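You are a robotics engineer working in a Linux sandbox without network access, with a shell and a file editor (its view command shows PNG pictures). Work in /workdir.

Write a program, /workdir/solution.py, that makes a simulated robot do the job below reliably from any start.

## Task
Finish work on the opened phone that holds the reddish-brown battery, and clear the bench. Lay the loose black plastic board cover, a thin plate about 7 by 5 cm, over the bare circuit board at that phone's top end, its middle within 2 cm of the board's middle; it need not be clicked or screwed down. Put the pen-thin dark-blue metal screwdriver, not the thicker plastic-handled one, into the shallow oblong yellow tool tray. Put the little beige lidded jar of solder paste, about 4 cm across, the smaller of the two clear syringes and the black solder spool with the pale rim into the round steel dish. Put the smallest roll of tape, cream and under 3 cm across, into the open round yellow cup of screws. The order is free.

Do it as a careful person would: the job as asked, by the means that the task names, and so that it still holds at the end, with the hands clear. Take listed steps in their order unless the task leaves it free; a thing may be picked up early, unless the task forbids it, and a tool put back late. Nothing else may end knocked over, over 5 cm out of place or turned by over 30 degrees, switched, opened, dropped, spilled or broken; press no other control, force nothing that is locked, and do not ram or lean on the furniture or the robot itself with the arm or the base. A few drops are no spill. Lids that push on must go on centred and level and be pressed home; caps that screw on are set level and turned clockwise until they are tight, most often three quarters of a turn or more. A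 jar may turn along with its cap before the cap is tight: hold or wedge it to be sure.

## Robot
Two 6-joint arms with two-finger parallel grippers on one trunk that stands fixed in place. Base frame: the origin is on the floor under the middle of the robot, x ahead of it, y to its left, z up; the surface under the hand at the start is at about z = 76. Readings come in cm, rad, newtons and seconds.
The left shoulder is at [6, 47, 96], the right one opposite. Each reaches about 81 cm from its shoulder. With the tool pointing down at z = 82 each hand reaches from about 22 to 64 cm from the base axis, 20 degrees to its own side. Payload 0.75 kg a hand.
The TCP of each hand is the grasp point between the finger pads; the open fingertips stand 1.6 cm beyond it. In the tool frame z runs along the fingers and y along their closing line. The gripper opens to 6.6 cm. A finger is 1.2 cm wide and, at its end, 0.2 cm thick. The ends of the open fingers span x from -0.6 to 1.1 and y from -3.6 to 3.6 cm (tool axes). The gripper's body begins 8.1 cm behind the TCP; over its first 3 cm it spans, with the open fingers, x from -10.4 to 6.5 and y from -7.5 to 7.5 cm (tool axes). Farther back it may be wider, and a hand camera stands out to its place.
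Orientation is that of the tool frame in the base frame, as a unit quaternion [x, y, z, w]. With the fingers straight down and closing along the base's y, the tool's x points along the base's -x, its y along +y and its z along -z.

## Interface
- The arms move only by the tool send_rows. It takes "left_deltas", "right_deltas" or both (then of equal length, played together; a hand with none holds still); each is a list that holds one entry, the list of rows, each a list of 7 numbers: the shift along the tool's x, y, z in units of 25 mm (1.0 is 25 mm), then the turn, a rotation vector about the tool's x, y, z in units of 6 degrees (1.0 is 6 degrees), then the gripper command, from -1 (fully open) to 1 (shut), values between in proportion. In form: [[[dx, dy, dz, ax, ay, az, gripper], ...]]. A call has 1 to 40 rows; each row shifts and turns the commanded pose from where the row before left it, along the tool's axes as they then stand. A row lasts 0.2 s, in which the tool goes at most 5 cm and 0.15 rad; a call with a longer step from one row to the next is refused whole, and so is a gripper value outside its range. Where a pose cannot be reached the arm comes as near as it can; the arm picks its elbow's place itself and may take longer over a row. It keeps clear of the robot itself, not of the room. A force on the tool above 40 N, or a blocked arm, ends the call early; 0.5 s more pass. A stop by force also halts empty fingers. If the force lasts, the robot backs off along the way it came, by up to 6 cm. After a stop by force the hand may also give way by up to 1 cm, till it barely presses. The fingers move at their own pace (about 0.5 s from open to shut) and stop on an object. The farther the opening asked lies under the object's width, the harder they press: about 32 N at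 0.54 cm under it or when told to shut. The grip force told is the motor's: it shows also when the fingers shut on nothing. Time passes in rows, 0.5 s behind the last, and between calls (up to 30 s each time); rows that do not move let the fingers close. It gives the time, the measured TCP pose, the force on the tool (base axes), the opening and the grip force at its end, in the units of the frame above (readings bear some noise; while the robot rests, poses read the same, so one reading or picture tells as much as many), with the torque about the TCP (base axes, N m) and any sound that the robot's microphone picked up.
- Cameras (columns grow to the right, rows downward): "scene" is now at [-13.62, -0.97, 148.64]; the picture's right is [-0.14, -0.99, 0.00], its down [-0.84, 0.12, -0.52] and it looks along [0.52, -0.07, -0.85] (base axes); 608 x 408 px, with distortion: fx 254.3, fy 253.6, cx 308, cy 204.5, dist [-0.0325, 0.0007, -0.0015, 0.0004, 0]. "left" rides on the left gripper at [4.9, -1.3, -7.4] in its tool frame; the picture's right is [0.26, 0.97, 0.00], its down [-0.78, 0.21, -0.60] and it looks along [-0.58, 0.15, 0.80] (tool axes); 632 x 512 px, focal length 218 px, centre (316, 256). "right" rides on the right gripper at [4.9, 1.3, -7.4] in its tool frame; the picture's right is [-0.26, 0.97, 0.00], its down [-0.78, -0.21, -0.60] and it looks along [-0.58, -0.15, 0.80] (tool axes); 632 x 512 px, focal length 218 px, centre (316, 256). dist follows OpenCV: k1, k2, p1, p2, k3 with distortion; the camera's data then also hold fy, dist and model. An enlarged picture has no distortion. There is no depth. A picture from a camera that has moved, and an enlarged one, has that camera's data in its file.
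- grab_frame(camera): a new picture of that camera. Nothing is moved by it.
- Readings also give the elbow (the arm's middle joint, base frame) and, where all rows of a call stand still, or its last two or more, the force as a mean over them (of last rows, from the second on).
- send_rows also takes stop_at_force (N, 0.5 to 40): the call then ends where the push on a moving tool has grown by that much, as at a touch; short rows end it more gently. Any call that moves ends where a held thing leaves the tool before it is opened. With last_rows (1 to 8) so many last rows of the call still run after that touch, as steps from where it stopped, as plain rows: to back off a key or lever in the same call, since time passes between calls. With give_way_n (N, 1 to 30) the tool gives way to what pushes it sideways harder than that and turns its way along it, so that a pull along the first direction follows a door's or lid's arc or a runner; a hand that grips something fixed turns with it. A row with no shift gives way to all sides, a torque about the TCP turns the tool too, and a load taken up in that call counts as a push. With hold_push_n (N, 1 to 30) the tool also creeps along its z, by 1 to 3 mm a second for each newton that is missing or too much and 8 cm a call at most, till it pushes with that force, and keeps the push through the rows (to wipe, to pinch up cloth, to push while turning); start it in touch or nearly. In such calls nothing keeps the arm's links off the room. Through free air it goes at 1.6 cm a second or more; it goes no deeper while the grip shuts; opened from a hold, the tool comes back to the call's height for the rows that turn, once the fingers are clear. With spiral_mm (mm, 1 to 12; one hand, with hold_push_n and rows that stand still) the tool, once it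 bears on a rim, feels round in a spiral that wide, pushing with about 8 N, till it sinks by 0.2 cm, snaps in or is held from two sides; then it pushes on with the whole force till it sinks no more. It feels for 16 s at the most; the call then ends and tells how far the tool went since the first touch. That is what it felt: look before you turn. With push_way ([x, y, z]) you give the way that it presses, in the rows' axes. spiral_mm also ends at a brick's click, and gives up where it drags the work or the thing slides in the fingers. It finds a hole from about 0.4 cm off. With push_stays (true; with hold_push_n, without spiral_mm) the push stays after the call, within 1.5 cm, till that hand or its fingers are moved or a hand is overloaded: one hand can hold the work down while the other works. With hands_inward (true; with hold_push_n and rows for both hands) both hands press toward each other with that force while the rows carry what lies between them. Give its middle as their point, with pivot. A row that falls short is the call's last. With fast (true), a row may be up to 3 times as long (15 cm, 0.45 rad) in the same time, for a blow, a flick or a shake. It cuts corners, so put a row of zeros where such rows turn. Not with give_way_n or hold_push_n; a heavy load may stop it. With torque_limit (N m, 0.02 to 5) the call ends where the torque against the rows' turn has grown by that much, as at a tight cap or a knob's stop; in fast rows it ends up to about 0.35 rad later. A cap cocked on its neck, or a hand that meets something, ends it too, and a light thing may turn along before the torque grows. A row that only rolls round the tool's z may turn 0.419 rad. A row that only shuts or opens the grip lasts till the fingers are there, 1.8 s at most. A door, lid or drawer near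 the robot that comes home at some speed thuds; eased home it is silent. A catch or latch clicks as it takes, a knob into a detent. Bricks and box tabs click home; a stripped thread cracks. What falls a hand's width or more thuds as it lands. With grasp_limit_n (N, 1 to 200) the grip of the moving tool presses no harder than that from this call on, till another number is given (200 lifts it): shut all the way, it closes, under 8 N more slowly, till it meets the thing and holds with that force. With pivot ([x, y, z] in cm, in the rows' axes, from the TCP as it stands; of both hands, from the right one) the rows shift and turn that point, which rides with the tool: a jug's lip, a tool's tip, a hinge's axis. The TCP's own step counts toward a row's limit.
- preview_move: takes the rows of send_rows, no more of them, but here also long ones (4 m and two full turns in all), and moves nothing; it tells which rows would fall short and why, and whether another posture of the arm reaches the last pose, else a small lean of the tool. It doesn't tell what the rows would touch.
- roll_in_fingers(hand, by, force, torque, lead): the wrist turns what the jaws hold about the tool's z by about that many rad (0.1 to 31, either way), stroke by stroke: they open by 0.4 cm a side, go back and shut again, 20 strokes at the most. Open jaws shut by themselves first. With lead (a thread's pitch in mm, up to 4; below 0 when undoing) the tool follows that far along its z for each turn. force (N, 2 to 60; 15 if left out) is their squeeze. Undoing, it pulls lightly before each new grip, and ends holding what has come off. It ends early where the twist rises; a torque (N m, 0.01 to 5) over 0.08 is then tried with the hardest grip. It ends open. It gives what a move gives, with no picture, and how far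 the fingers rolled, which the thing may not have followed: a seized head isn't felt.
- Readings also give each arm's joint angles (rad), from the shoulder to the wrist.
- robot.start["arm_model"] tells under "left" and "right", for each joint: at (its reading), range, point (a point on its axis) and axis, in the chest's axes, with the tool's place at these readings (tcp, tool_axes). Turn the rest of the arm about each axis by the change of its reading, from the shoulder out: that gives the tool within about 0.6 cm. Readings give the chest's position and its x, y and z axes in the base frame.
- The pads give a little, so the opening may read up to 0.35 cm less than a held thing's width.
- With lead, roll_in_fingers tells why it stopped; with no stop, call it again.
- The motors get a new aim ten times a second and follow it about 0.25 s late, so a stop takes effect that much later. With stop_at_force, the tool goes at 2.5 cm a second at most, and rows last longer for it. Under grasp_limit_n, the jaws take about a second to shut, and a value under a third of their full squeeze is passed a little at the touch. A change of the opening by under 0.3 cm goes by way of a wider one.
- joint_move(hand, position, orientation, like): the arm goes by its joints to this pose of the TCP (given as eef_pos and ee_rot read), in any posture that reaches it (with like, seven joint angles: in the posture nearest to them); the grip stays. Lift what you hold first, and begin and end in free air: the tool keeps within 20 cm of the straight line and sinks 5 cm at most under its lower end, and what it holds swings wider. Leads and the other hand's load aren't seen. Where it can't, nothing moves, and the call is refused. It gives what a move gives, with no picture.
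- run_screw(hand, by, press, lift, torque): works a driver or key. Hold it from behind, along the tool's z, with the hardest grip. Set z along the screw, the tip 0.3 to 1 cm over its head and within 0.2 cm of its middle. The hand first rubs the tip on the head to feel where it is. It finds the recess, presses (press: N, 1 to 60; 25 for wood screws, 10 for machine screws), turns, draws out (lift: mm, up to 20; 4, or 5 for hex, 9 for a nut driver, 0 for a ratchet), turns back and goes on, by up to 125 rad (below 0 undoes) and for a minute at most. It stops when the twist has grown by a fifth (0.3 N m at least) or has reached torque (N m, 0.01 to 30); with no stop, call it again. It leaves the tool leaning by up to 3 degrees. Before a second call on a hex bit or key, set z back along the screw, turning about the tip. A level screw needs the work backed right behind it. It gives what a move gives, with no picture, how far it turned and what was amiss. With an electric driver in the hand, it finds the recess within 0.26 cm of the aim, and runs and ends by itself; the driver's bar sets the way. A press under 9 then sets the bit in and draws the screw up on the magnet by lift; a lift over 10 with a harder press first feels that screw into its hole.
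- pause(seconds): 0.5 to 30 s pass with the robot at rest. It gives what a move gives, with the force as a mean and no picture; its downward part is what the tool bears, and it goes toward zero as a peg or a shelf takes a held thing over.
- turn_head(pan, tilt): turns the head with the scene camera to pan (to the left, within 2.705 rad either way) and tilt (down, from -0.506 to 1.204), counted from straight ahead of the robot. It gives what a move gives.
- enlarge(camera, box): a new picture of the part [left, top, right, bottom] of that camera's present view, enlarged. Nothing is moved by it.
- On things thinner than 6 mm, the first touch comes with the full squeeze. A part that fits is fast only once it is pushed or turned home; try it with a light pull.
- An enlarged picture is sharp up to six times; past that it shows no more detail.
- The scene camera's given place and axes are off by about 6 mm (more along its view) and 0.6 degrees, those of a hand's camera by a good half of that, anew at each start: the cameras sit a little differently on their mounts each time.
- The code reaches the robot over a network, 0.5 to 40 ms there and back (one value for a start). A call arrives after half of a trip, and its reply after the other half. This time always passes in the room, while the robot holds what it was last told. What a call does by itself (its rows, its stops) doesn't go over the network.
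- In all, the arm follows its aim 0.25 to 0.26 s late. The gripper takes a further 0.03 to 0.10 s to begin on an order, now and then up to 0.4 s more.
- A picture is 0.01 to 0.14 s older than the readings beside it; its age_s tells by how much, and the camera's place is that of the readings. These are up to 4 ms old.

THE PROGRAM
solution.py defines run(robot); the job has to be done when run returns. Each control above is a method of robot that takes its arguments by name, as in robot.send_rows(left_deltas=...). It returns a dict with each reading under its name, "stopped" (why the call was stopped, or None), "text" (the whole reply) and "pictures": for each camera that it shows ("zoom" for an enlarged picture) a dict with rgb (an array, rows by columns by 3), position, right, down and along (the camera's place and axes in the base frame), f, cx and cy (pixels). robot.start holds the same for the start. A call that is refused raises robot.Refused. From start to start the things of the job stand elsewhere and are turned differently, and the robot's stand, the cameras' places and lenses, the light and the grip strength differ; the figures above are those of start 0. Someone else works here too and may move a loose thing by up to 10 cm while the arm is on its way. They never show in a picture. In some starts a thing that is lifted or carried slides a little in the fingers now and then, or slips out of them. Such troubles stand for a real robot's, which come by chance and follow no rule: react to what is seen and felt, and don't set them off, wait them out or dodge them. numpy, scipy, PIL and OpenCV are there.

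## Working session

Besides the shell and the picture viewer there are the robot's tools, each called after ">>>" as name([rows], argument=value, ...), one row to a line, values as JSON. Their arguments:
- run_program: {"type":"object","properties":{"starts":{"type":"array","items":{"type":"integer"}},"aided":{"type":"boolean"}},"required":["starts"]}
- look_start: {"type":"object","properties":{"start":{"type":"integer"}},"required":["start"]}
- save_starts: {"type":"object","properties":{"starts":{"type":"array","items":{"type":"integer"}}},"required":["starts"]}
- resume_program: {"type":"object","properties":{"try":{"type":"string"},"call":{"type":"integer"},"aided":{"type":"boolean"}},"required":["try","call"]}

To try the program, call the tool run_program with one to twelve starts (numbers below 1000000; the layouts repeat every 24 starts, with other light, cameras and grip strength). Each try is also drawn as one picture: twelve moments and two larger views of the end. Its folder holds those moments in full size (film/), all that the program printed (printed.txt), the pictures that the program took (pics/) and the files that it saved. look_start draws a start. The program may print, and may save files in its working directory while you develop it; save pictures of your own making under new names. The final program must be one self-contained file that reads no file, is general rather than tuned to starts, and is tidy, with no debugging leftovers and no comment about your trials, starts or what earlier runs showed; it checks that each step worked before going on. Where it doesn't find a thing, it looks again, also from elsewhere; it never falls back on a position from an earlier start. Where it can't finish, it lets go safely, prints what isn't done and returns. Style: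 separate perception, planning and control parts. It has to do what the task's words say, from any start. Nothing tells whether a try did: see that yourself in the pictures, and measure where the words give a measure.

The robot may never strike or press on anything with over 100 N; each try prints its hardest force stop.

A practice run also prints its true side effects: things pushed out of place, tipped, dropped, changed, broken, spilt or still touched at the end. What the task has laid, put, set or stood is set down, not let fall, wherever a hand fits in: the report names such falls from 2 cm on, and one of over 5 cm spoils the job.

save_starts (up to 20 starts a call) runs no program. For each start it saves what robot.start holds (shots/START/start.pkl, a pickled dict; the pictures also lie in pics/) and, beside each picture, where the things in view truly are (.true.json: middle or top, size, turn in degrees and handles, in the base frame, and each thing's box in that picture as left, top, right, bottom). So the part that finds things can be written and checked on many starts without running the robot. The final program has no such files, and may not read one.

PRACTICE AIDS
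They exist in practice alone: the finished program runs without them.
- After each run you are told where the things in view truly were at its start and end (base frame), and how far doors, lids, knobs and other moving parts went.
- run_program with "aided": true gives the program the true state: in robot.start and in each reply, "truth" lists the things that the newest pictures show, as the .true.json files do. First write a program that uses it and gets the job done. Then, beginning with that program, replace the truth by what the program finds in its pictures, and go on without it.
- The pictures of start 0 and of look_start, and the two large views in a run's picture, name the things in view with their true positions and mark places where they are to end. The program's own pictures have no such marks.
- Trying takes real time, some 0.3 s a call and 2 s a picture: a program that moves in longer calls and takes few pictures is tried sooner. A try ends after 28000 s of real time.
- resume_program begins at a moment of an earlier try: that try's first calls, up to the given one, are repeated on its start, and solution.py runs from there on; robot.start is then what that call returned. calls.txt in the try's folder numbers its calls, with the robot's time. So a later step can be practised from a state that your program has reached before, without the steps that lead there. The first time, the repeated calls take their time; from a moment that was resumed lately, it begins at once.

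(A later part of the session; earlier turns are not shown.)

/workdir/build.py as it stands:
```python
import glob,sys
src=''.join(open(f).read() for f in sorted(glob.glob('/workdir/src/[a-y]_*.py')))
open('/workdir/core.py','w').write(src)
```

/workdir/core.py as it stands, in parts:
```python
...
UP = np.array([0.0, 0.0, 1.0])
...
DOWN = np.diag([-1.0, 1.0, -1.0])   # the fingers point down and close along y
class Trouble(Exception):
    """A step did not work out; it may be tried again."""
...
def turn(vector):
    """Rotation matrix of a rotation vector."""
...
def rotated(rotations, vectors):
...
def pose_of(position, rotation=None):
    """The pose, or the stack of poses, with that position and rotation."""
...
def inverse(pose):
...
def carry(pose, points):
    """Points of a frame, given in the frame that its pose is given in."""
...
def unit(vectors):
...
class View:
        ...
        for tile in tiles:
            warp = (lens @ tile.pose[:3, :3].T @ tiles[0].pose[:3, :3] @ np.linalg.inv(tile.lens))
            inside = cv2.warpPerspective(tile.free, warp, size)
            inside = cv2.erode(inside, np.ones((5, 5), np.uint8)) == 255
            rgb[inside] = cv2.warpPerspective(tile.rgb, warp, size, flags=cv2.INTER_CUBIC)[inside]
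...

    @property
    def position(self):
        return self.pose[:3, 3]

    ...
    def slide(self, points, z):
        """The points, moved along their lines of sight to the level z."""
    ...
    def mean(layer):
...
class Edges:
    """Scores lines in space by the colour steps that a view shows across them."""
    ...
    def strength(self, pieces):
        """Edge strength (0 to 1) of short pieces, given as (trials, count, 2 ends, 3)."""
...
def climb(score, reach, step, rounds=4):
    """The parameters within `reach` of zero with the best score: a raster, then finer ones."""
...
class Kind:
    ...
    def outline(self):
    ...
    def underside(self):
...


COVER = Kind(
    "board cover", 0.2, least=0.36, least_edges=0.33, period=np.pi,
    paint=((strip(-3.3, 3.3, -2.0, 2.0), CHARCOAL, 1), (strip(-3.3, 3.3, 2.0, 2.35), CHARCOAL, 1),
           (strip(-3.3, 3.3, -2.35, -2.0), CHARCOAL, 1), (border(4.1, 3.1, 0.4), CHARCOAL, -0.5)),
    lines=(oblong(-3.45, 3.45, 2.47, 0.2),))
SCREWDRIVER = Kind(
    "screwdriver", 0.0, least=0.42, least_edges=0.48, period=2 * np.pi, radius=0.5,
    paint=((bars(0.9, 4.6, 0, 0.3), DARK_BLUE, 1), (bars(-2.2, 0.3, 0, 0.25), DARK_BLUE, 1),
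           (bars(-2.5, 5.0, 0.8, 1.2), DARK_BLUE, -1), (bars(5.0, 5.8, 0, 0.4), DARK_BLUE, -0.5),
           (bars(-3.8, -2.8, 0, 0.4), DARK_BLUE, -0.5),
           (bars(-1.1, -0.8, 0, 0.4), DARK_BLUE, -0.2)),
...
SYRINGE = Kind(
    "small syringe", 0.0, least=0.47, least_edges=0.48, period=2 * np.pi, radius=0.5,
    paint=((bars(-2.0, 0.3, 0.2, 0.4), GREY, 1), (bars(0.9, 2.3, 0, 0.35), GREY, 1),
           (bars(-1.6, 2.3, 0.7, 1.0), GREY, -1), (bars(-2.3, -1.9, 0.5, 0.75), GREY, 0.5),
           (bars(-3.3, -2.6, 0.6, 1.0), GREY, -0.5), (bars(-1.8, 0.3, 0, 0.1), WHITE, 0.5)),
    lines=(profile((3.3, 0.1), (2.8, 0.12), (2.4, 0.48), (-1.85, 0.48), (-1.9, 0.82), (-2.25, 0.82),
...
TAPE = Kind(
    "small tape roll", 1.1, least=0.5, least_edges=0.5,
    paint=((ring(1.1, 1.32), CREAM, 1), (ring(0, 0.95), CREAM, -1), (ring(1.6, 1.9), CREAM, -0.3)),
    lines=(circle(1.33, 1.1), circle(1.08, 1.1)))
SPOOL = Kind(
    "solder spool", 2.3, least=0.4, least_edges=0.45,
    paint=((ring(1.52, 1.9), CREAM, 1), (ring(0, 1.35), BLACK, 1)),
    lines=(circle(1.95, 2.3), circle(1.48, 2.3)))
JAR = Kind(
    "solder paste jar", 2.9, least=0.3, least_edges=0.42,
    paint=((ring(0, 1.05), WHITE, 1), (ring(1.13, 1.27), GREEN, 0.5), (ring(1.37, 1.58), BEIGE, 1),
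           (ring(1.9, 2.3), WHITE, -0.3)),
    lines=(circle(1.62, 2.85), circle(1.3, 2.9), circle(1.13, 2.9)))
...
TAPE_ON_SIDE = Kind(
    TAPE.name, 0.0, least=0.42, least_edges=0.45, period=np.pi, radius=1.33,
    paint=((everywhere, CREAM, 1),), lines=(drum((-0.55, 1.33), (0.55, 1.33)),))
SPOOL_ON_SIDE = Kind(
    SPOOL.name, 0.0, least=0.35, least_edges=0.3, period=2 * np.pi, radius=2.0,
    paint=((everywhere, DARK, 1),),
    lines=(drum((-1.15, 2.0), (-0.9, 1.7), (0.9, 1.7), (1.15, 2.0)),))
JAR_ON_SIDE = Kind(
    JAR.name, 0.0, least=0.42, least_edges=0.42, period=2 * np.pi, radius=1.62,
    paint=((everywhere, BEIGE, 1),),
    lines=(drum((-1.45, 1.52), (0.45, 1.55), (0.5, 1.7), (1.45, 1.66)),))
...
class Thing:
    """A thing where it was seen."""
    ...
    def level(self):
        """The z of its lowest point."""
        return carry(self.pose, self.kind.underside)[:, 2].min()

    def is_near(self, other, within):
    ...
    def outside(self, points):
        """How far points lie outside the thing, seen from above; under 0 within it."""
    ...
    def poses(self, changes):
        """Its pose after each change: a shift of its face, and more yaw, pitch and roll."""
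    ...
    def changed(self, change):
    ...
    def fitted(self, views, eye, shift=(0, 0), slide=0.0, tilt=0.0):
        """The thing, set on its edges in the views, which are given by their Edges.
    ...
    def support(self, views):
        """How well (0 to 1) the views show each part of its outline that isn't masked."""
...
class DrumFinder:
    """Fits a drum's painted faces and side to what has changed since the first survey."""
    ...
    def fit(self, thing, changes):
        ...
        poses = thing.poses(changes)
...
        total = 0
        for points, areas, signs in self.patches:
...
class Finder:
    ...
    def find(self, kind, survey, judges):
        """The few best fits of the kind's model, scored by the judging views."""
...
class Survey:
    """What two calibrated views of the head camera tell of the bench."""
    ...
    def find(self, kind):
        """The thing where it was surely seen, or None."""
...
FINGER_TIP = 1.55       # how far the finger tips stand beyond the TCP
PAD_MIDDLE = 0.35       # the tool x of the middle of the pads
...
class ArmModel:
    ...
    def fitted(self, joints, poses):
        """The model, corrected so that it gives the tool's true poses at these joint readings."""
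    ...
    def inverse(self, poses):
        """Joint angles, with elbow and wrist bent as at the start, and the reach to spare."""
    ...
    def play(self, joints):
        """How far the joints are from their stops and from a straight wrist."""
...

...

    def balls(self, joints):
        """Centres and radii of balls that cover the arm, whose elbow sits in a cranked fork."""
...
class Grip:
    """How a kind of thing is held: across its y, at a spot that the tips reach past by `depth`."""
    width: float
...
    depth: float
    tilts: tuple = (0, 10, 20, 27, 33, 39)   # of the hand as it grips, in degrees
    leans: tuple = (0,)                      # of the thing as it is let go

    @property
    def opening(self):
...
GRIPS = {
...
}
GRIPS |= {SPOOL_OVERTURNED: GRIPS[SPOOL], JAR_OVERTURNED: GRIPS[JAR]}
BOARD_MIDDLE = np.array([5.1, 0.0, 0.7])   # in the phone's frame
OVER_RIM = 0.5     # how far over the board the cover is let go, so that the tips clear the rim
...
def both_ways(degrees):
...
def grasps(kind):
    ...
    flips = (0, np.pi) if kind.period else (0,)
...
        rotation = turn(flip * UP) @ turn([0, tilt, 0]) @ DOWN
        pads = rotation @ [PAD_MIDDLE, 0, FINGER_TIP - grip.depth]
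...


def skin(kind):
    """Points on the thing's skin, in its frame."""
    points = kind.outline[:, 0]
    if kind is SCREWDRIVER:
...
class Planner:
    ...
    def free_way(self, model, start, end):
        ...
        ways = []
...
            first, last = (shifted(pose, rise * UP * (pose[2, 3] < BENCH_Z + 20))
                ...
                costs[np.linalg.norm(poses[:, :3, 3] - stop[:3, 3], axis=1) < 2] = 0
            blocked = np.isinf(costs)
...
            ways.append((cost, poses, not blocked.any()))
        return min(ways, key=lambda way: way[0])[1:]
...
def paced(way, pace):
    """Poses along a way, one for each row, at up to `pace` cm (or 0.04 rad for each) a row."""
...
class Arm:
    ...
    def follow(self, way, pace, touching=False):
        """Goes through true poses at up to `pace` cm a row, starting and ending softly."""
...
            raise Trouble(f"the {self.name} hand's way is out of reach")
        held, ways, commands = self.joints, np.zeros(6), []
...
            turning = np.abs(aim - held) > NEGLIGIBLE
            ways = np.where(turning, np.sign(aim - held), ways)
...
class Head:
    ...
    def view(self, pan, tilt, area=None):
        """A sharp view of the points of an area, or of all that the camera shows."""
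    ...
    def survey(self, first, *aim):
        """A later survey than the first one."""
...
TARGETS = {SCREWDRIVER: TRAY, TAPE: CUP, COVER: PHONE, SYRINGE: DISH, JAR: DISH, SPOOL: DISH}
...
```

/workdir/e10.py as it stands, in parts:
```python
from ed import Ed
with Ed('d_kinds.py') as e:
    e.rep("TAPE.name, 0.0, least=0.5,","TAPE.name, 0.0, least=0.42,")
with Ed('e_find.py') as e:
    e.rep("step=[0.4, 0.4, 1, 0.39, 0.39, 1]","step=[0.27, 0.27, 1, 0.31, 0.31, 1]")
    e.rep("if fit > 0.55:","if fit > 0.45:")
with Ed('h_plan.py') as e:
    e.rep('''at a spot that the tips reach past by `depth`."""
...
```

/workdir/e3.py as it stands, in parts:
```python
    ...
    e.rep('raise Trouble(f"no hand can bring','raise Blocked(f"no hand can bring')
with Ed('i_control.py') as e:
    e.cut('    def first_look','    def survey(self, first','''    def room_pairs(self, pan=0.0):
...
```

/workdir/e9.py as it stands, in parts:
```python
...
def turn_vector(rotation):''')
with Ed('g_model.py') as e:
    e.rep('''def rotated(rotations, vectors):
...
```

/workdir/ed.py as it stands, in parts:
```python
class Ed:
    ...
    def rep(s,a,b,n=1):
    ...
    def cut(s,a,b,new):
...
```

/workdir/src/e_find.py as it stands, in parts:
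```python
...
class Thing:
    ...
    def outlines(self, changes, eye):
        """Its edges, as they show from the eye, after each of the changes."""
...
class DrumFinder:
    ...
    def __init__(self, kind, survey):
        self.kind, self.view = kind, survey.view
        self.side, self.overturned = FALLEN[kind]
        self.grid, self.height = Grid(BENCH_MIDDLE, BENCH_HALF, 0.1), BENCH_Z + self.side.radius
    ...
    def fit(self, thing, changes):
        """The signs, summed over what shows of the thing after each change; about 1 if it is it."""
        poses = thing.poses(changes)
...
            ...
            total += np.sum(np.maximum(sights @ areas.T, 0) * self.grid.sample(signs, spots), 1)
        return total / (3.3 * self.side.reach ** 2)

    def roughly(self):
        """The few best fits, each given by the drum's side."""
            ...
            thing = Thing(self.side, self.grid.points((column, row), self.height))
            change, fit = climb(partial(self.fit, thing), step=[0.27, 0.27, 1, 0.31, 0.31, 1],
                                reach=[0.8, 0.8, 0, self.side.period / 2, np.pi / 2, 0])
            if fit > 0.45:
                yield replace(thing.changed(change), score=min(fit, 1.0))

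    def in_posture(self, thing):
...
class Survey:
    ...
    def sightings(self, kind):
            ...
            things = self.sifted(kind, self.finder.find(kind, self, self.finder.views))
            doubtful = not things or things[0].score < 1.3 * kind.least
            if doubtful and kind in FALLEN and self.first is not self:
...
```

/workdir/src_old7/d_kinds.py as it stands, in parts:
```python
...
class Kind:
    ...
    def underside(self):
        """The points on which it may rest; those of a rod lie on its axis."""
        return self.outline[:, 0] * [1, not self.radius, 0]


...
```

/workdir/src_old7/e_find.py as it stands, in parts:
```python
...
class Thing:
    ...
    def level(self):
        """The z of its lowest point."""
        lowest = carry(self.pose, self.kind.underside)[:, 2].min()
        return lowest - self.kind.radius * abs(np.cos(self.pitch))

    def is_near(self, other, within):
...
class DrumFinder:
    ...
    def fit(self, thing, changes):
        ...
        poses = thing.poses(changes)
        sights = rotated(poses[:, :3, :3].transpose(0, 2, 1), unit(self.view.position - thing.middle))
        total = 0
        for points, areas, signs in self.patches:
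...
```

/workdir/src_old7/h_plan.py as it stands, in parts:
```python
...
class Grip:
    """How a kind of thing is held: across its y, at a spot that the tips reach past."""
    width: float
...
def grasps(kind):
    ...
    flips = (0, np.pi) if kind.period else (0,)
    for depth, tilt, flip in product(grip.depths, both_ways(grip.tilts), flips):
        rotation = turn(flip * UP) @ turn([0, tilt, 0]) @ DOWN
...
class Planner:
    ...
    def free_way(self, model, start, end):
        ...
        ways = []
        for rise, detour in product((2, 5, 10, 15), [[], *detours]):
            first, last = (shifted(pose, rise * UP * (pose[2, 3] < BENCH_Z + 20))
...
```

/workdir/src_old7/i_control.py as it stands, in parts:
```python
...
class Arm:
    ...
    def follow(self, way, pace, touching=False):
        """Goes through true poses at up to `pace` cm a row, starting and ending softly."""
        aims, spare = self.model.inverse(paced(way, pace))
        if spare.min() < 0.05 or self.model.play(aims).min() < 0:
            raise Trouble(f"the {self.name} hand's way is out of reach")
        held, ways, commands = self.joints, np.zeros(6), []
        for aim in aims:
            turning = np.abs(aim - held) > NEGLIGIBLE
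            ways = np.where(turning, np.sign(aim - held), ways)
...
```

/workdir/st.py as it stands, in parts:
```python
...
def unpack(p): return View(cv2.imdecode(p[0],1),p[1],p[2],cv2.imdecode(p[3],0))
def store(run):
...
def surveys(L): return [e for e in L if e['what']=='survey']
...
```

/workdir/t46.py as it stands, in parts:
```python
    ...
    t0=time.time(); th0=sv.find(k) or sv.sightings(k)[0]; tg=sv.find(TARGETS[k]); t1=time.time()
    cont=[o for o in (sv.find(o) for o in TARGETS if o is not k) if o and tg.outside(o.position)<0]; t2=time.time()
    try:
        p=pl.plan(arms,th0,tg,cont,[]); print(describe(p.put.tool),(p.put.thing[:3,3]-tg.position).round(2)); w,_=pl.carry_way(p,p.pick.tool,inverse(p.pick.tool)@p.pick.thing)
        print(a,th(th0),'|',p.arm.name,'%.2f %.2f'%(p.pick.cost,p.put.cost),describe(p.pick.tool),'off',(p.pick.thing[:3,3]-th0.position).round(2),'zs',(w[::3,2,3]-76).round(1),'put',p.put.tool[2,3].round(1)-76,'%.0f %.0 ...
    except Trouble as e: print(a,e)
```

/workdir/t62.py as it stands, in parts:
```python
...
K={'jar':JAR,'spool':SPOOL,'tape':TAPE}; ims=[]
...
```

```bash
cd /workdir && cp -r src src_old7 && python3 - <<'E'
from ed import Ed
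with Ed('d_kinds.py') as e:
    e.rep('''        """The points on which it may rest; those of a rod lie on its axis."""
        return self.outline[:, 0] * [1, not self.radius, 0]
''','''        """The points on which it may rest."""
        x, y, z = self.outline[:, 0].T
        return np.column_stack([x, y * (not self.radius), -np.minimum(np.hypot(y, z), self.radius)])
''')
with Ed('e_find.py') as e:
    e.rep('''        lowest = carry(self.pose, self.kind.underside)[:, 2].min()
        return lowest - self.kind.radius * abs(np.cos(self.pitch))
''','''        return carry(self.pose, self.kind.underside)[:, 2].min()
''')
    e.rep('''        sights = rotated(poses[:, :3, :3].transpose(0, 2, 1), unit(self.view.position - thing.middle))
''','''        sights = unit(self.view.position - thing.middle) @ poses[:, :3, :3]
''')
with Ed('h_plan.py') as e:
    e.cut('''    """How a kind of thing is held: across its y, at a spot that the tips reach past."""''','''    @property
    def opening''','''    """How a kind of thing is held: across its y, at a spot that the tips reach past by `depth`."""
    width: float
    spots: tuple                             # each as (x, z), the best one first
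    depth: float
    tilts: tuple = (0, 10, 20, 27, 33, 39)   # of the hand as it grips, in degrees
    leans: tuple = (0,)                      # of the thing as it is let go

''')
    e.cut('''    COVER: Grip(5.0''','''}
GRIPS |=''','''    COVER: Grip(5.0, ((0, 0.1),), 0.2, tilts=(0, 10)),
    SCREWDRIVER: Grip(0.9, ((1.5, 0), (3.2, 0), (-0.3, 0)), 0.33, tilts=(0, 10, 20, 30)),
    SYRINGE: Grip(0.95, ((0.2, -0.15), (0.2, 0), (-1.0, 0), (1.5, 0)), 0.33, tilts=(0, 10, 20, 30)),
    TAPE: Grip(2.66, ((0, 0.85),), 0.4, tilts=(0, 15, 27, 39), leans=(0, 6, 12, 18, 24)),
    TAPE_ON_SIDE: Grip(2.66, ((0, 0),), 0.5, tilts=(0, 15, 27, 39), leans=(0, 12, 24)),
    SPOOL: Grip(4.05, ((0, 2.1),), 0.65),
    SPOOL_ON_SIDE: Grip(4.05, ((0, 0),), 0.7, tilts=(0, 15, 27, 39)),
    JAR: Grip(3.4, ((0, 2.4),), 0.6),
    JAR_ON_SIDE: Grip(3.4, ((0.2, 0),), 0.6, tilts=(0, 15, 27, 39)),
''')
    e.cut('''    for depth, tilt, flip in product(grip.depths''','''

def skin(kind)''','''    for (rank, (x, z)), tilt, flip in product(enumerate(grip.spots), both_ways(grip.tilts), flips):
        rotation = turn(flip * UP) @ turn([0, tilt, 0]) @ DOWN
        pads = rotation @ [PAD_MIDDLE, 0, FINGER_TIP - grip.depth]
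        cost = (tilt / np.radians(1.5 * max(grip.tilts))) ** 2 + 0.7 * np.sqrt(rank)
        yield pose_of([x, 0, z] - pads, rotation), cost
''')
    e.rep('product((2, 5, 10, 15), [[], *detours])','product((0, 2, 5, 10, 15), [[], *detours])')
    e.rep('''            blocked = np.isinf(costs)
            cost = 10 * blocked.sum() + costs[~blocked].max() + 0.003 * len(poses)
''','''            blocked = np.isinf(costs)
            cost = 10 * blocked.sum() + costs[~blocked].max() + 0.003 * len(poses) + (rise == 0)
            if not model.reaches(poses):
                cost, blocked = np.inf, np.True_
''')
with Ed('g_model.py') as e:
    e.rep('''    def balls(self, joints):''','''    def reaches(self, poses):
        joints, spare = self.inverse(poses)
        return spare.min() >= 0.05 and self.play(joints).min() >= 0

    def balls(self, joints):''')
with Ed('i_control.py') as e:
    e.rep('''        aims, spare = self.model.inverse(paced(way, pace))
        if spare.min() < 0.05 or self.model.play(aims).min() < 0:
            raise Trouble(f"the {self.name} hand's way is out of reach")
        held, ways, commands = self.joints, np.zeros(6), []
        for aim in aims:
''','''        poses = paced(way, pace)
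        if not self.model.reaches(poses):
            raise Trouble(f"the {self.name} hand's way is out of reach")
        held, ways, commands = self.joints, np.zeros(6), []
        for aim in self.model.inverse(poses)[0]:
''')
E
cat ed.py; python3 build.py; sed -n '/^class Grip/,/^def skin/p' core.py; sed -n '/def free_way/,/^# ====/p' core.py
```

```text
class Ed:
    def __init__(s,p): s.p='/workdir/src/'+p if '/' not in p else p; s.s=open(s.p).read()
    def rep(s,a,b,n=1):
        assert s.s.count(a)==n,(a,s.s.count(a)); s.s=s.s.replace(a,b); return s
    def cut(s,a,b,new):
        i=s.s.index(a); j=s.s.index(b,i); s.s=s.s[:i]+new+s.s[j:]; return s
    def __enter__(s): return s
    def __exit__(s,t,*a):
        if t is None: open(s.p,'w').write(s.s)
class Grip:
    """How a kind of thing is held: across its y, at a spot that the tips reach past by `depth`."""
    width: float
    spots: tuple                             # each as (x, z), the best one first
    depth: float
    tilts: tuple = (0, 10, 20, 27, 33, 39)   # of the hand as it grips, in degrees
    leans: tuple = (0,)                      # of the thing as it is let go

    @property
    def opening(self):
        return min(self.width + 1.5, WIDEST_GAP)

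    @property
    def release(self):
        return self.width + 0.55

    def fits(self, gap):
        return self.width - 0.5 < gap < self.width + 0.4


GRIPS = {
    COVER: Grip(5.0, ((0, 0.1),), 0.2, tilts=(0, 10)),
    SCREWDRIVER: Grip(0.9, ((1.5, 0), (3.2, 0), (-0.3, 0)), 0.33, tilts=(0, 10, 20, 30)),
    SYRINGE: Grip(0.95, ((0.2, -0.15), (0.2, 0), (-1.0, 0), (1.5, 0)), 0.33, tilts=(0, 10, 20, 30)),
    TAPE: Grip(2.66, ((0, 0.85),), 0.4, tilts=(0, 15, 27, 39), leans=(0, 6, 12, 18, 24)),
    TAPE_ON_SIDE: Grip(2.66, ((0, 0),), 0.5, tilts=(0, 15, 27, 39), leans=(0, 12, 24)),
    SPOOL: Grip(4.05, ((0, 2.1),), 0.65),
    SPOOL_ON_SIDE: Grip(4.05, ((0, 0),), 0.7, tilts=(0, 15, 27, 39)),
    JAR: Grip(3.4, ((0, 2.4),), 0.6),
    JAR_ON_SIDE: Grip(3.4, ((0.2, 0),), 0.6, tilts=(0, 15, 27, 39)),
}
GRIPS |= {SPOOL_OVERTURNED: GRIPS[SPOOL], JAR_OVERTURNED: GRIPS[JAR]}
BOARD_MIDDLE = np.array([5.1, 0.0, 0.7])   # in the phone's frame
OVER_RIM = 0.5     # how far over the board the cover is let go, so that the tips clear the rim
HOVER = 5.0        # how far over a thing the hand stops to look
CARRY_GAP = 1.3    # how far over all below a thing is carried


def strain(spare, least, ample):
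    """The cost of having so little to spare: none from `ample` on, 1 at `least`, endless below."""
    return np.where(spare < least, np.inf, np.clip((ample - spare) / (ample - least), 0, 1) ** 2)


def both_ways(degrees):
    return np.radians(np.union1d(degrees, np.negative(degrees)))


def grasps(kind):
    """Tool poses in the thing's frame, each with its cost."""
    grip = GRIPS[kind]
    flips = (0, np.pi) if kind.period else (0,)
    for (rank, (x, z)), tilt, flip in product(enumerate(grip.spots), both_ways(grip.tilts), flips):
        rotation = turn(flip * UP) @ turn([0, tilt, 0]) @ DOWN
        pads = rotation @ [PAD_MIDDLE, 0, FINGER_TIP - grip.depth]
        cost = (tilt / np.radians(1.5 * max(grip.tilts))) ** 2 + 0.7 * np.sqrt(rank)
        yield pose_of([x, 0, z] - pads, rotation), cost


def skin(kind):
    def free_way(self, model, start, end):
        """The clearest way for an empty hand, as tool poses, and whether it is quite clear."""
        lower = min(start, end, key=lambda pose: pose[2, 3])
        detours = [[pose_of((PLATE_FRONT + 10, y, BENCH_Z + 16), lower[:3, :3])]
                   for y in (-10, 0, 10)]
        ways = []
        for rise, detour in product((0, 2, 5, 10, 15), [[], *detours]):
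            first, last = (shifted(pose, rise * UP * (pose[2, 3] < BENCH_Z + 20))
                           for pose in (start, end))
            joints = joint_way(model, [start, first, *detour, last, end])
            poses = model.forward(joints)[0]
            fingers = self.space.clearance(poses, finger_points(WIDEST_GAP)[::5])
            costs = self.posture_cost(model, joints) + strain(fingers, 1.0, 5.0)
            for stop in (start, end):
                costs[np.linalg.norm(poses[:, :3, 3] - stop[:3, 3], axis=1) < 2] = 0
            blocked = np.isinf(costs)
            cost = 10 * blocked.sum() + costs[~blocked].max() + 0.003 * len(poses) + (rise == 0)
            if not model.reaches(poses):
                cost, blocked = np.inf, np.True_
            ways.append((cost, poses, not blocked.any()))
        return min(ways, key=lambda way: way[0])[1:]


# ======================================================================================
```

```bash
cd /workdir && python3 - <<'E'
from ed import Ed
with Ed('h_plan.py') as e:
    e.cut('''            blocked = np.isinf(costs)
''','''        return min(ways, key=lambda way: way[0])[1:]


''' if False else '''            ways.append((cost, poses, not blocked.any()))''','''            faults = np.isinf(costs).sum() + 999 * (not model.reaches(poses))
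            cost = costs[np.isfinite(costs)].max() + 0.003 * len(poses) + (rise == 0)
''')
    e.rep('ways.append((cost, poses, not blocked.any()))','ways.append((10 * faults + cost, poses, not faults))')
s=open('t46.py').read()
s=s.replace("cont=[o for o in (sv.find(o) for o in TARGETS if o is not k) if o and tg.outside(o.position)<0]","cont=[o for o in (sv.find(o) for o in TARGETS if o is not k and TARGETS[o] is tg.kind and k is not SYRINGE) if o and tg.outside(o.position)<0]")
s=s.replace("'off',(p.pick.thing[:3,3]-th0.position).round(2)","'spot',carry(inverse(p.pick.thing)@p.pick.tool,[PAD_MIDDLE,0,FINGER_TIP-GRIPS[th0.kind].depth]).round(2),'off',(p.pick.thing[:3,3]-th0.position).round(2)")
open('t46.py','w').write(s)
E
python3 build.py; (python3 t46.py 036_start48:5:syringe 036_start48:6:syringe 036_start48:7:syringe 034_start150:4:syringe 034_start147:4:syringe 034_start127:4:syringe > /tmp/a1 2>&1 &  python3 t46.py 036_start48:1:screwd 034_start150:1:screwd 034_start147:1:screwd 034_start127:1:screwd 034_start152:1:screwd 036_start50:1:screwd > /tmp/a2 2>&1; wait); cut -c1-260 /tmp/a1 /tmp/a2; grep -h "PLAN screwd" runs/036_start48/log.txt runs/034_start1{50,47,27,52}/log.txt runs/036_start50/log.txt | cut -c1-200
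```

```text
[28.29 -3.93 77.72] tilt 0.0->0 xh -16.2 [0.6  2.1  0.65]
036_start48:5:syringe small syringe [50.03  0.24 77.33] yaw 2.3 pitch 19.7 sc 0.66 | right 0.90 2.43 [49.55  0.03 78.27] tilt 22.0->29 xh 2.3 spot [ 0.2  -0.   -0.15] off [0. 0. 0.] zs [2.3 4.3 4.3 4.3 4.5 6.3 6.9 6.9 6.9] put 1.7000000000000028 18 0 11s
[25.84 -6.29 77.77] tilt 14.1->-118 xh -71.8 [-2.1  -0.6   0.65]
036_start48:6:syringe small syringe [50.13  0.67 76.5 ] yaw 1.1 pitch 0.0 sc 0.55 | right 7.08 2.38 [49.77  1.07 77.86] tilt 22.3->63 xh -2.4 spot [ 0.2 -0.  -0. ] off [-0.02  0.8   0.29] zs [1.9 4.9 5.9 5.9 5.9 5.9 5.9 5.9 6.5 6.6 6.7 6.7 6.7 6.7] put 1.79999
[29.68 -5.9  77.92] tilt 20.0->-73 xh 106.5 [1.8  0.3  0.65]
036_start48:7:syringe small syringe [50.25  1.28 76.5 ] yaw 351.6 pitch 0.0 sc 0.57 | left 5.12 4.25 [50.31  0.92 77.77] tilt 20.0->-8 xh 171.6 spot [ 0.2  0.  -0. ] off [-0.05 -0.35  0.  ] zs [1.8 4.3 6.  6.  6.  6.  6.  6.  6.6 6.9 6.9 6.9] put 1.90000000000
[28.51 -7.84 77.85] tilt 10.0->-94 xh 175.2 [-0.3  -2.4   0.65]
034_start150:4:syringe small syringe [50.03  0.35 77.36] yaw 2.1 pitch 20.4 sc 0.65 | right 1.20 1.61 [50.16 -0.06 78.62] tilt 28.3->48 xh -177.9 spot [0.2 0.  0. ] off [0. 0. 0.] zs [2.6 4.6 4.8 5.1 5.4 6.9 7.2 7.2 7.2 7.2] put 1.9000000000000057 17 0 8s
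[ 27.38 -17.66  77.85] tilt 10.0->-94 xh 175.2 [-0.3  -2.4   0.65]
034_start147:4:syringe small syringe [50.04 -9.77 77.29] yaw 2.0 pitch 19.0 sc 0.66 | right 0.98 1.61 [50.18 -9.98 78.61] tilt 21.4->30 xh -178.0 spot [ 0.2  0.  -0. ] off [0. 0. 0.] zs [2.6 5.  5.  5.4 5.5 6.2 7.1 7.1 7.1 7.1] put 1.9000000000000057 13 0 8s
[ 29.37 -12.96  77.72] tilt 0.0->0 xh -111.2 [ 2.1  -0.9   0.65]
034_start127:4:syringe small syringe [49.97 -4.71 77.33] yaw 2.0 pitch 19.7 sc 0.66 | right 0.18 2.27 [50.14 -4.89 78.5 ] tilt 22.0->29 xh -178.0 spot [ 0.2  -0.   -0.15] off [0. 0. 0.] zs [2.5 4.5 5.  5.4 5.4 5.4 5.4 6.  7.  7.  7.  7. ] put 1.700000000000002
[43.18 -7.49 78.52] tilt 0.0->0 xh -143.3 [0.  0.  1.3]
036_start48:1:screwd screwdriver [40.47  0.21 76.48] yaw 337.6 pitch 0.0 sc 0.62 | right 0.54 0.17 [42.1  -0.69 77.68] tilt 10.0->67 xh 157.6 spot [ 1.5  0.  -0. ] off [0. 0. 0.] zs [1.7 4.1 4.2 4.4 4.5 4.6 4.7 4.7 5.8 7.6 7.6] put 2.5 7 0 10s
[43.16 -7.4  78.52] tilt 0.0->0 xh -143.3 [0.  0.  1.3]
034_start150:1:screwd screwdriver [40.46  0.32 76.48] yaw 338.0 pitch 0.0 sc 0.67 | right 0.55 0.17 [42.09 -0.57 77.68] tilt 10.0->67 xh 158.0 spot [ 1.5 -0.  -0. ] off [0. 0. 0.] zs [1.7 4.1 4.3 4.4 4.5 5.5 6.1 6.1 6.9 7.6] put 2.5 7 0 10s
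[ 43.12 -17.5   78.38] tilt 0.0->0 xh -143.3 [0.   0.   1.16]
034_start147:1:screwd screwdriver [40.43 -9.78 76.48] yaw 337.6 pitch 0.0 sc 0.60 | right 0.02 0.10 [ 42.14 -10.48  77.7 ] tilt 0.0->0 xh 157.6 spot [ 1.5  0.  -0. ] off [0. 0. 0.] zs [1.7 4.3 4.4 4.5 4.5 4.6 4.6 5.1 6.9 8. ] put 2.4000000000000057 6 0 9s
[ 43.1  -12.46  78.51] tilt 0.0->0 xh -143.3 [0.   0.   1.29]
034_start127:1:screwd screwdriver [40.41 -4.74 76.48] yaw 338.0 pitch 0.0 sc 0.60 | right 0.16 0.10 [42.13 -5.44 77.7 ] tilt 0.0->0 xh 158.0 spot [ 1.5 -0.  -0. ] off [0. 0. 0.] zs [1.7 4.3 4.7 4.7 4.7 4.7 4.7 4.7 6.5 7.7] put 2.5 6 0 12s
[ 43.21 -12.48  78.45] tilt 0.0->0 xh -143.3 [0.   0.   1.23]
034_start152:1:screwd screwdriver [40.5  -4.76 76.48] yaw 338.0 pitch 0.0 sc 0.61 | right 0.16 0.10 [42.21 -5.45 77.7 ] tilt 0.0->0 xh 158.0 spot [ 1.5 -0.  -0. ] off [0. 0. 0.] zs [1.7 4.2 4.5 4.6 4.6 4.6 4.6 4.7 6.5 7.8] put 2.4000000000000057 6 0 9s
[43.16 -7.44 78.48] tilt 0.0->0 xh -143.3 [0.   0.   1.26]
036_start50:1:screwd screwdriver [40.45  0.29 76.48] yaw 337.6 pitch 0.0 sc 0.64 | right 0.54 0.17 [42.08 -0.61 77.68] tilt 10.0->67 xh 157.6 spot [ 1.5 -0.  -0. ] off [0. 0. 0.] zs [1.7 4.1 4.4 4.5 5.5 7.3 7.3 7.3 7.3 7.7 7.7] put 2.5 5 0 9s
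[46 49] PLAN screwdriver right costs 0.48 0.17 pick [42.09 -0.68 77.7 ] tilt 10.0->67 xh 158.0 put [43.18 -7.49 78.5 ] tilt 0.0->0 xh -143.3 [0.   0.   1.28] 7.2s
[46 44] PLAN screwdriver right costs 0.49 0.17 pick [42.06 -0.56 77.7 ] tilt 10.0->67 xh 158.0 put [43.16 -7.4  78.53] tilt 0.0->0 xh -143.3 [0.   0.   1.31] 7.8s
[46 44] PLAN screwdriver right costs 0.02 0.10 pick [ 42.12 -10.48  77.72] tilt 0.0->0 xh 157.6 put [ 43.12 -17.5   78.39] tilt 0.0->0 xh -143.3 [0.   0.   1.17] 8.5s
[46 44] PLAN screwdriver right costs 0.15 0.10 pick [42.11 -5.43 77.72] tilt 0.0->0 xh 158.0 put [ 43.1  -12.46  78.52] tilt 0.0->0 xh -143.3 [0.  0.  1.3] 8.1s
[46 44] PLAN screwdriver right costs 0.16 0.10 pick [42.2  -5.43 77.72] tilt 0.0->0 xh 158.0 put [ 43.21 -12.48  78.44] tilt 0.0->0 xh -143.3 [0.   0.   1.22] 8.3s
[46 48] PLAN screwdriver right costs 0.49 0.17 pick [42.06 -0.61 77.7 ] tilt 10.0->67 xh 157.6 put [43.14 -7.44 78.46] tilt 0.0->0 xh -143.3 [0.   0.   1.24] 7.0s
```

```bash
cd /workdir && grep -E "SURVEY|found solder paste" runs/036_start48/log.txt | sed -n '12,24p' | cut -c1-150; python3 t62.py jar:036_start48:8 jar:036_start48:12 jar:036_start49:7 jar:036_start50:7 jar:036_start51:7 spool:036_start49:9 spool:036_start51:9 spool:036_start48:12 tape:036_start50:3 tape:036_start51:3 2>&1 | cut -c1-260
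```

```text
[219 426] SURVEY 7 gain [0.75 0.74 0.76] 1.5s
[219 426]   found solder paste jar [26.51 11.93 76.  ] yaw 0.0 pitch 0.0 sc 0.65 [0.65]
[249 502] SURVEY 8 gain [0.74 0.74 0.76] 1.6s
[249 502]   found solder paste jar NONE [0.14]
[261 533] SURVEY 9 gain [0.75 0.76 0.78] 1.5s
[273 547] SURVEY 10 gain [0.72 0.72 0.73] 1.0s
[294 598] SURVEY 11 gain [0.74 0.74 0.76] 1.4s
[294 598]   found solder paste jar NONE [0.15]
[326 674] SURVEY 12 gain [0.67 0.69 0.73] 1.3s
[326 674]   found solder paste jar NONE [0.14, 0.13]
[356 718] SURVEY 13 gain [0.65 0.67 0.73] 1.3s
[356 718]   found solder paste jar NONE [0.1, 0.1, 0.09]
[386 762] SURVEY 14 gain [0.65 0.67 0.73] 1.0s
jar:036_start48:8 [28.3 -6.3 78. ] 84 1.2s [('O', [0.4, -0.4, 0.2], 148, 0.14)] | all [('O', 0.14)]
jar:036_start48:12 [28.3 -6.3 78. ] 84 3.3s [('O', [0.2, -0.4, 0.2], 148, 0.15)] | all [('O', 0.15)]
jar:036_start49:7 [35.1  0.6 77.6] 84 2.6s [('S', [-0.5, 0.1, 0.6], 90, 0.72), ('S', [-8.5, -11.2, 0.6], 63, 0.08)] | all [('S', 0.72), ('U', 0.34), ('S', 0.08)]
jar:036_start50:7 [33.2  4.2 77.6] 84 1.7s [('S', [-0.1, 0.0, 0.0], 90, 0.74), ('O', [4.9, 18.0, 3.0], 139, 0.16)] | all [('S', 0.74), ('U', 0.33), ('O', 0.16)]
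jar:036_start51:7 [30.9 -6.3 77.6] 84 1.4s [('S', [-0.2, -0.0, -0.0], 88, 0.78)] | all [('S', 0.78), ('U', 0.38)]
spool:036_start49:9 [26.5  4.3 77.5] 0 2.7s [('U', [-0.4, -12.7, 0.3], 17, 0.2), ('O', [-0.2, 7.4, 1.1], 168, 0.17)] | all [('U', 0.77)]
spool:036_start51:9 [24.9 -4.8 77.5] 0 2.9s [('U', [0.2, -9.4, 1.2], 15, 0.21), ('S', [14.0, 2.4, 3.9], 108, 0.17)] | all [('U', 0.76)]
spool:036_start48:12 [25.8  6.3 77.5] 0 2.3s [('S', [35.6, 2.8, 1.0], 90, 0.22), ('S', [40.1, -4.7, 1.4], 126, 0.15)] | all [('U', 0.68), ('U', 0.12)]
tape:036_start50:3 [27.8  7.2 76.7] 5 0.5s [('U', [-0.2, -0.0, 0.2], 15, 0.62)] | all [('U', 0.87)]
tape:036_start51:3 [40.1 -9.7 76.5] 0 0.5s [('U', [-0.4, 0.0, 0.3], 10, 0.73)] | all [('U', 0.84)]
```

View /workdir/v/a.png

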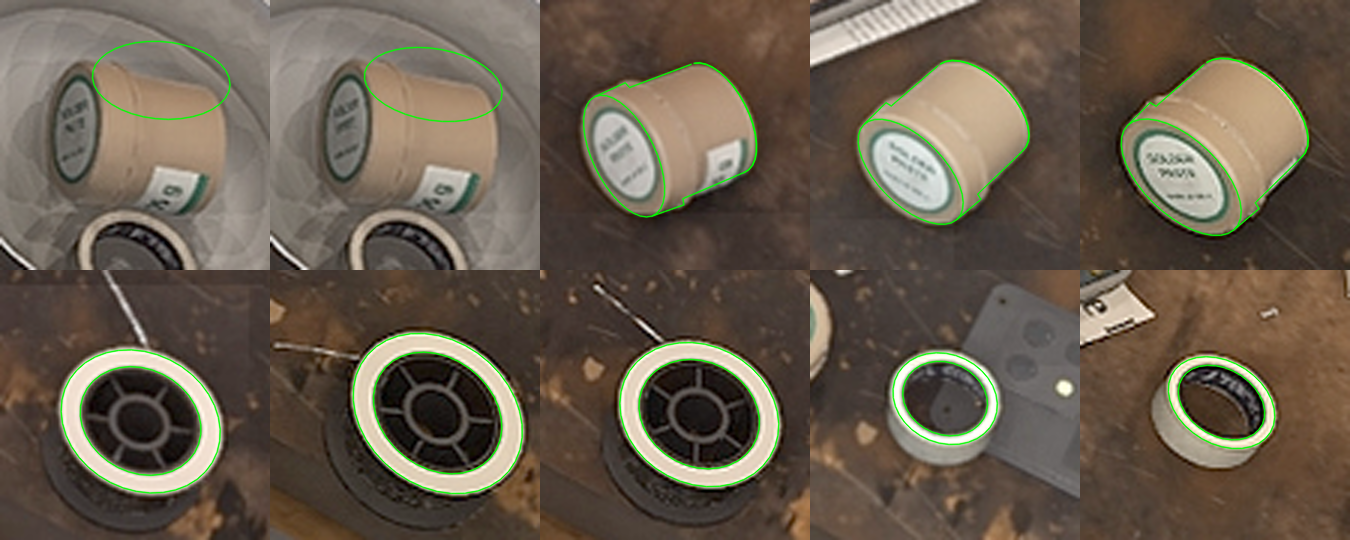

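```bash
cd /workdir && cat > t63.py <<'E'
from t62 import *
k,run,i=sys.argv[1].split(':'); kind=K[k]; L,s=store(run); S=surveys(L); first=Survey(*[unpack(v) for v in S[0]['views']]); e=S[int(i)-1]; sv=Survey(*[unpack(v) for v in e['views']],first)
c=np.array(e['truth'][kind.name]['centre']); D=DrumFinder(kind,sv); eye=sv.view.position
t=Thing(D.side,sv.view.slide(c,D.height))
for pitch in (-1.2,-0.9,-0.6,-0.3,0,0.3,0.6,0.9,1.2):
    row=[]
    for yaw in np.arange(0,6.28,0.314):
        x=replace(t,yaw=yaw,pitch=pitch); ch,f=climb(partial(D.fit,x),[0.8,0.8,0,0,0,0],[0.27,0.27,1,1,1,1],2); x=x.changed(ch).fitted(sv.finder.views[:1],eye,(0.3,0.3))
        row.append('%2d/%2d'%(min(99,100*f),100*x.support(sv.finder.views[:1])))
    print('%4.1f'%pitch,' '.join(row))
E
python3 t63.py jar:036_start48:8
```

```text
-1.2 99/27 99/33 99/35 99/33 99/32 99/27 99/30 99/28 99/24 99/24 99/28 99/30 99/27 99/27 99/28 99/28 99/28 99/36 99/37 98/38
-0.9 99/34 99/30 99/26 99/29 99/35 99/31 99/28 99/27 99/21 99/25 99/25 99/26 99/27 99/29 99/19 99/23 99/23 99/25 99/31 98/28
-0.6 99/32 99/28 99/23 99/32 99/39 99/39 99/28 99/20 99/24 99/23 99/31 99/28 99/28 99/24 99/20 99/19 99/35 99/38 99/34 99/31
-0.3 99/27 99/26 99/22 99/24 99/21 99/32 99/38 99/26 99/26 99/26 99/31 99/25 99/25 99/18 99/21 99/33 99/36 99/36 99/30 99/27
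 0.0 99/23 99/29 99/28 99/26 99/17 99/33 99/47 99/44 99/33 99/25 99/27 99/28 99/26 99/23 99/20 99/31 99/43 99/41 99/34 99/26
 0.3 99/30 99/26 99/26 99/16 99/23 99/30 99/30 99/32 93/22 90/22 99/27 99/30 99/25 99/22 99/24 99/34 99/36 99/24 99/23 99/23
 0.6 99/28 99/25 99/27 99/21 99/21 96/28 91/23 86/22 77/22 73/26 81/29 91/28 95/27 99/26 99/28 99/27 99/29 99/25 99/20 99/26
 0.9 97/21 96/22 95/24 91/28 89/23 83/21 76/23 67/27 54/27 49/28 56/25 68/26 78/28 85/27 87/26 89/24 89/20 93/21 96/19 96/20
 1.2 83/22 84/22 80/26 79/28 72/29 67/30 62/30 54/27 48/33 48/34 52/25 58/23 63/24 71/23 75/22 76/28 76/22 81/27 82/23 83/25
```

```bash
cd /workdir && python3 - <<'E'
from ed import Ed
with Ed('e_find.py') as e:
    e.rep('''        self.kind, self.view = kind, survey.view
''','''        self.kind, self.view, self.edges = kind, survey.view, Edges(survey.view, 1.8)
''')
    e.rep('''        """The signs, summed over what shows of the thing after each change; about 1 if it is it."""
''','''        """The signs, summed over what shows of the thing after each change; 1 if it is it."""
''')
    e.rep('''        return total / (3.3 * self.side.reach ** 2)

''','''        return np.minimum(total / (3.3 * self.side.reach ** 2), 1)

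    def fit_with_edges(self, thing, changes):
        strengths = self.edges.strength(thing.outlines(changes, self.view.position))
        return self.fit(thing, changes) * strengths.mean(-1)

''')
    e.rep('''            change, fit = climb(partial(self.fit, thing), step=[0.27, 0.27, 1, 0.31, 0.31, 1],
                                reach=[0.8, 0.8, 0, self.side.period / 2, np.pi / 2, 0])
            if fit > 0.45:
                yield replace(thing.changed(change), score=min(fit, 1.0))
''','''            change, _ = climb(partial(self.fit_with_edges, thing),
                              reach=[0.8, 0.8, 0, self.side.period / 2, np.pi / 2, 0],
                              step=[0.2, 0.2, 1, 0.31, 0.31, 1])
            fit = self.fit(thing, change[None])[0]
            if fit > 0.45:
                yield replace(thing.changed(change), score=fit)
''')
    e.rep('things[0].score < 1.3 * kind.least','things[0].score < 1.5 * kind.least')
E
python3 build.py; python3 t62.py jar:036_start48:8 jar:036_start48:12 jar:036_start49:7 jar:036_start50:7 jar:036_start51:7 $(cat set62.txt) 2>&1 | cut -c1-230
```

```text
jar:036_start48:8 [28.3 -6.3 78. ] 84 5.1s [('S', [-0.3, 0.0, 0.3], 130, 0.39)] | all [('S', 0.39)]
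jar:036_start48:12 [28.3 -6.3 78. ] 84 11.8s [('S', [-0.3, -0.0, 0.3], 130, 0.39)] | all [('S', 0.39)]
jar:036_start49:7 [35.1  0.6 77.6] 84 12.2s [('S', [-0.1, 0.1, -0.0], 88, 0.74), ('S', [-10.3, -10.1, 2.5], 70, 0.11)] | all [('S', 0.74), ('U', 0.34), ('S', 0.11)]
jar:036_start50:7 [33.2  4.2 77.6] 84 7.3s [('S', [-0.1, -0.0, 0.1], 92, 0.73)] | all [('S', 0.73), ('U', 0.33), ('U', 0.05)]
jar:036_start51:7 [30.9 -6.3 77.6] 84 8.2s [('S', [-0.2, -0.0, -0.0], 88, 0.78)] | all [('S', 0.78), ('U', 0.38)]
jar:034_start151:7 [24.5  2.  77.6] 84 10.1s [('S', [-0.0, 0.1, 0.0], 86, 0.7), ('O', [15.8, 16.9, 1.0], 143, 0.15)] | all [('S', 0.7), ('U', 0.27), ('O', 0.15)]
jar:034_start151:6 [26.5  7.  77.4] 0 8.8s [('O', [13.8, 11.9, 1.2], 143, 0.15), ('S', [1.0, -15.4, 1.9], 61, 0.08)] | all [('U', 0.59)]
spool:035_start54:3 [46.4 -1.6 78.1] 21 12.1s [('U', [-0.4, -0.6, -0.4], 19, 0.82), ('O', [-19.5, 12.2, -0.0], 146, 0.11)] | all [('U', 0.82), ('U', 0.51), ('O', 0.11)]
spool:035_start55:3 [41.9 -7.7 77.9] 16 12.0s [('S', [0.3, 0.0, 0.4], 132, 0.5), ('S', [-15.9, 10.1, 0.3], 134, 0.3)] | all [('U', 0.72)]
spool:035_start48:3 [46.   0.4 77.9] 21 9.2s [('U', [0.3, -0.3, 0.7], 39, 0.86), ('S', [-19.3, 11.8, 0.3], 106, 0.18)] | all [('U', 0.64)]
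tape:026_start76:2 [40.  16.4 77.3] 42 4.2s [('S', [-0.2, -0.2, 0.1], 119, 0.55)] | all [('U', 0.65), ('S', 0.55)]
tape:026_start76:3 [40.4 15.9 77.4] 90 2.3s [('S', [-0.0, -0.0, -0.0], 83, 0.76), ('U', [5.5, -0.1, -0.2], 37, 0.15)] | all [('S', 0.76), ('U', 0.59), ('U', 0.15)]
tape:026_start77:2 [41.1 19.9 77.4] 89 1.3s [('S', [-0.0, 0.0, -0.1], 90, 0.78)] | all [('S', 0.78)]
tape:026_start80:2 [41.3 14.4 77.4] 90 3.3s [('S', [-0.1, -0.0, -0.1], 90, 0.74), ('S', [9.5, 8.2, 0.0], 63, 0.22)] | all [('S', 0.74), ('S', 0.22), ('U', 0.18)]
tape:029_start91:3 [40.3 15.9 77.2] 34 0.3s [] | all [('U', 0.69)]
tape:029_start92:3 [41.  19.  77.4] 119 5.2s [('S', [0.0, -0.0, 0.0], 61, 0.63)] | all [('S', 0.63)]
tape:029_start92:4 [41.4 22.5 77.8] 90 7.2s [('S', [-0.0, -0.0, 0.0], 90, 0.66), ('S', [-2.5, -17.4, -0.4], 68, 0.31)] | all [('S', 0.66), ('S', 0.31)]
tape:029_start94:3 [40.5 19.  77.4] 133 1.8s [('S', [-0.0, -0.1, -0.0], 48, 0.57)] | all [('S', 0.57)]
tape:029_start98:3 [39.5 17.2 77.4] 58 1.9s [('S', [0.1, 0.1, 0.0], 114, 0.49)] | all [('S', 0.49), ('U', 0.39)]
jar:035_start50:3 [26.4  6.2 77.5] 4 6.9s [('U', [-0.1, 0.1, 0.1], 6, 0.75), ('S', [22.9, -10.5, 0.5], 61, 0.18)] | all [('U', 0.69)]
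```

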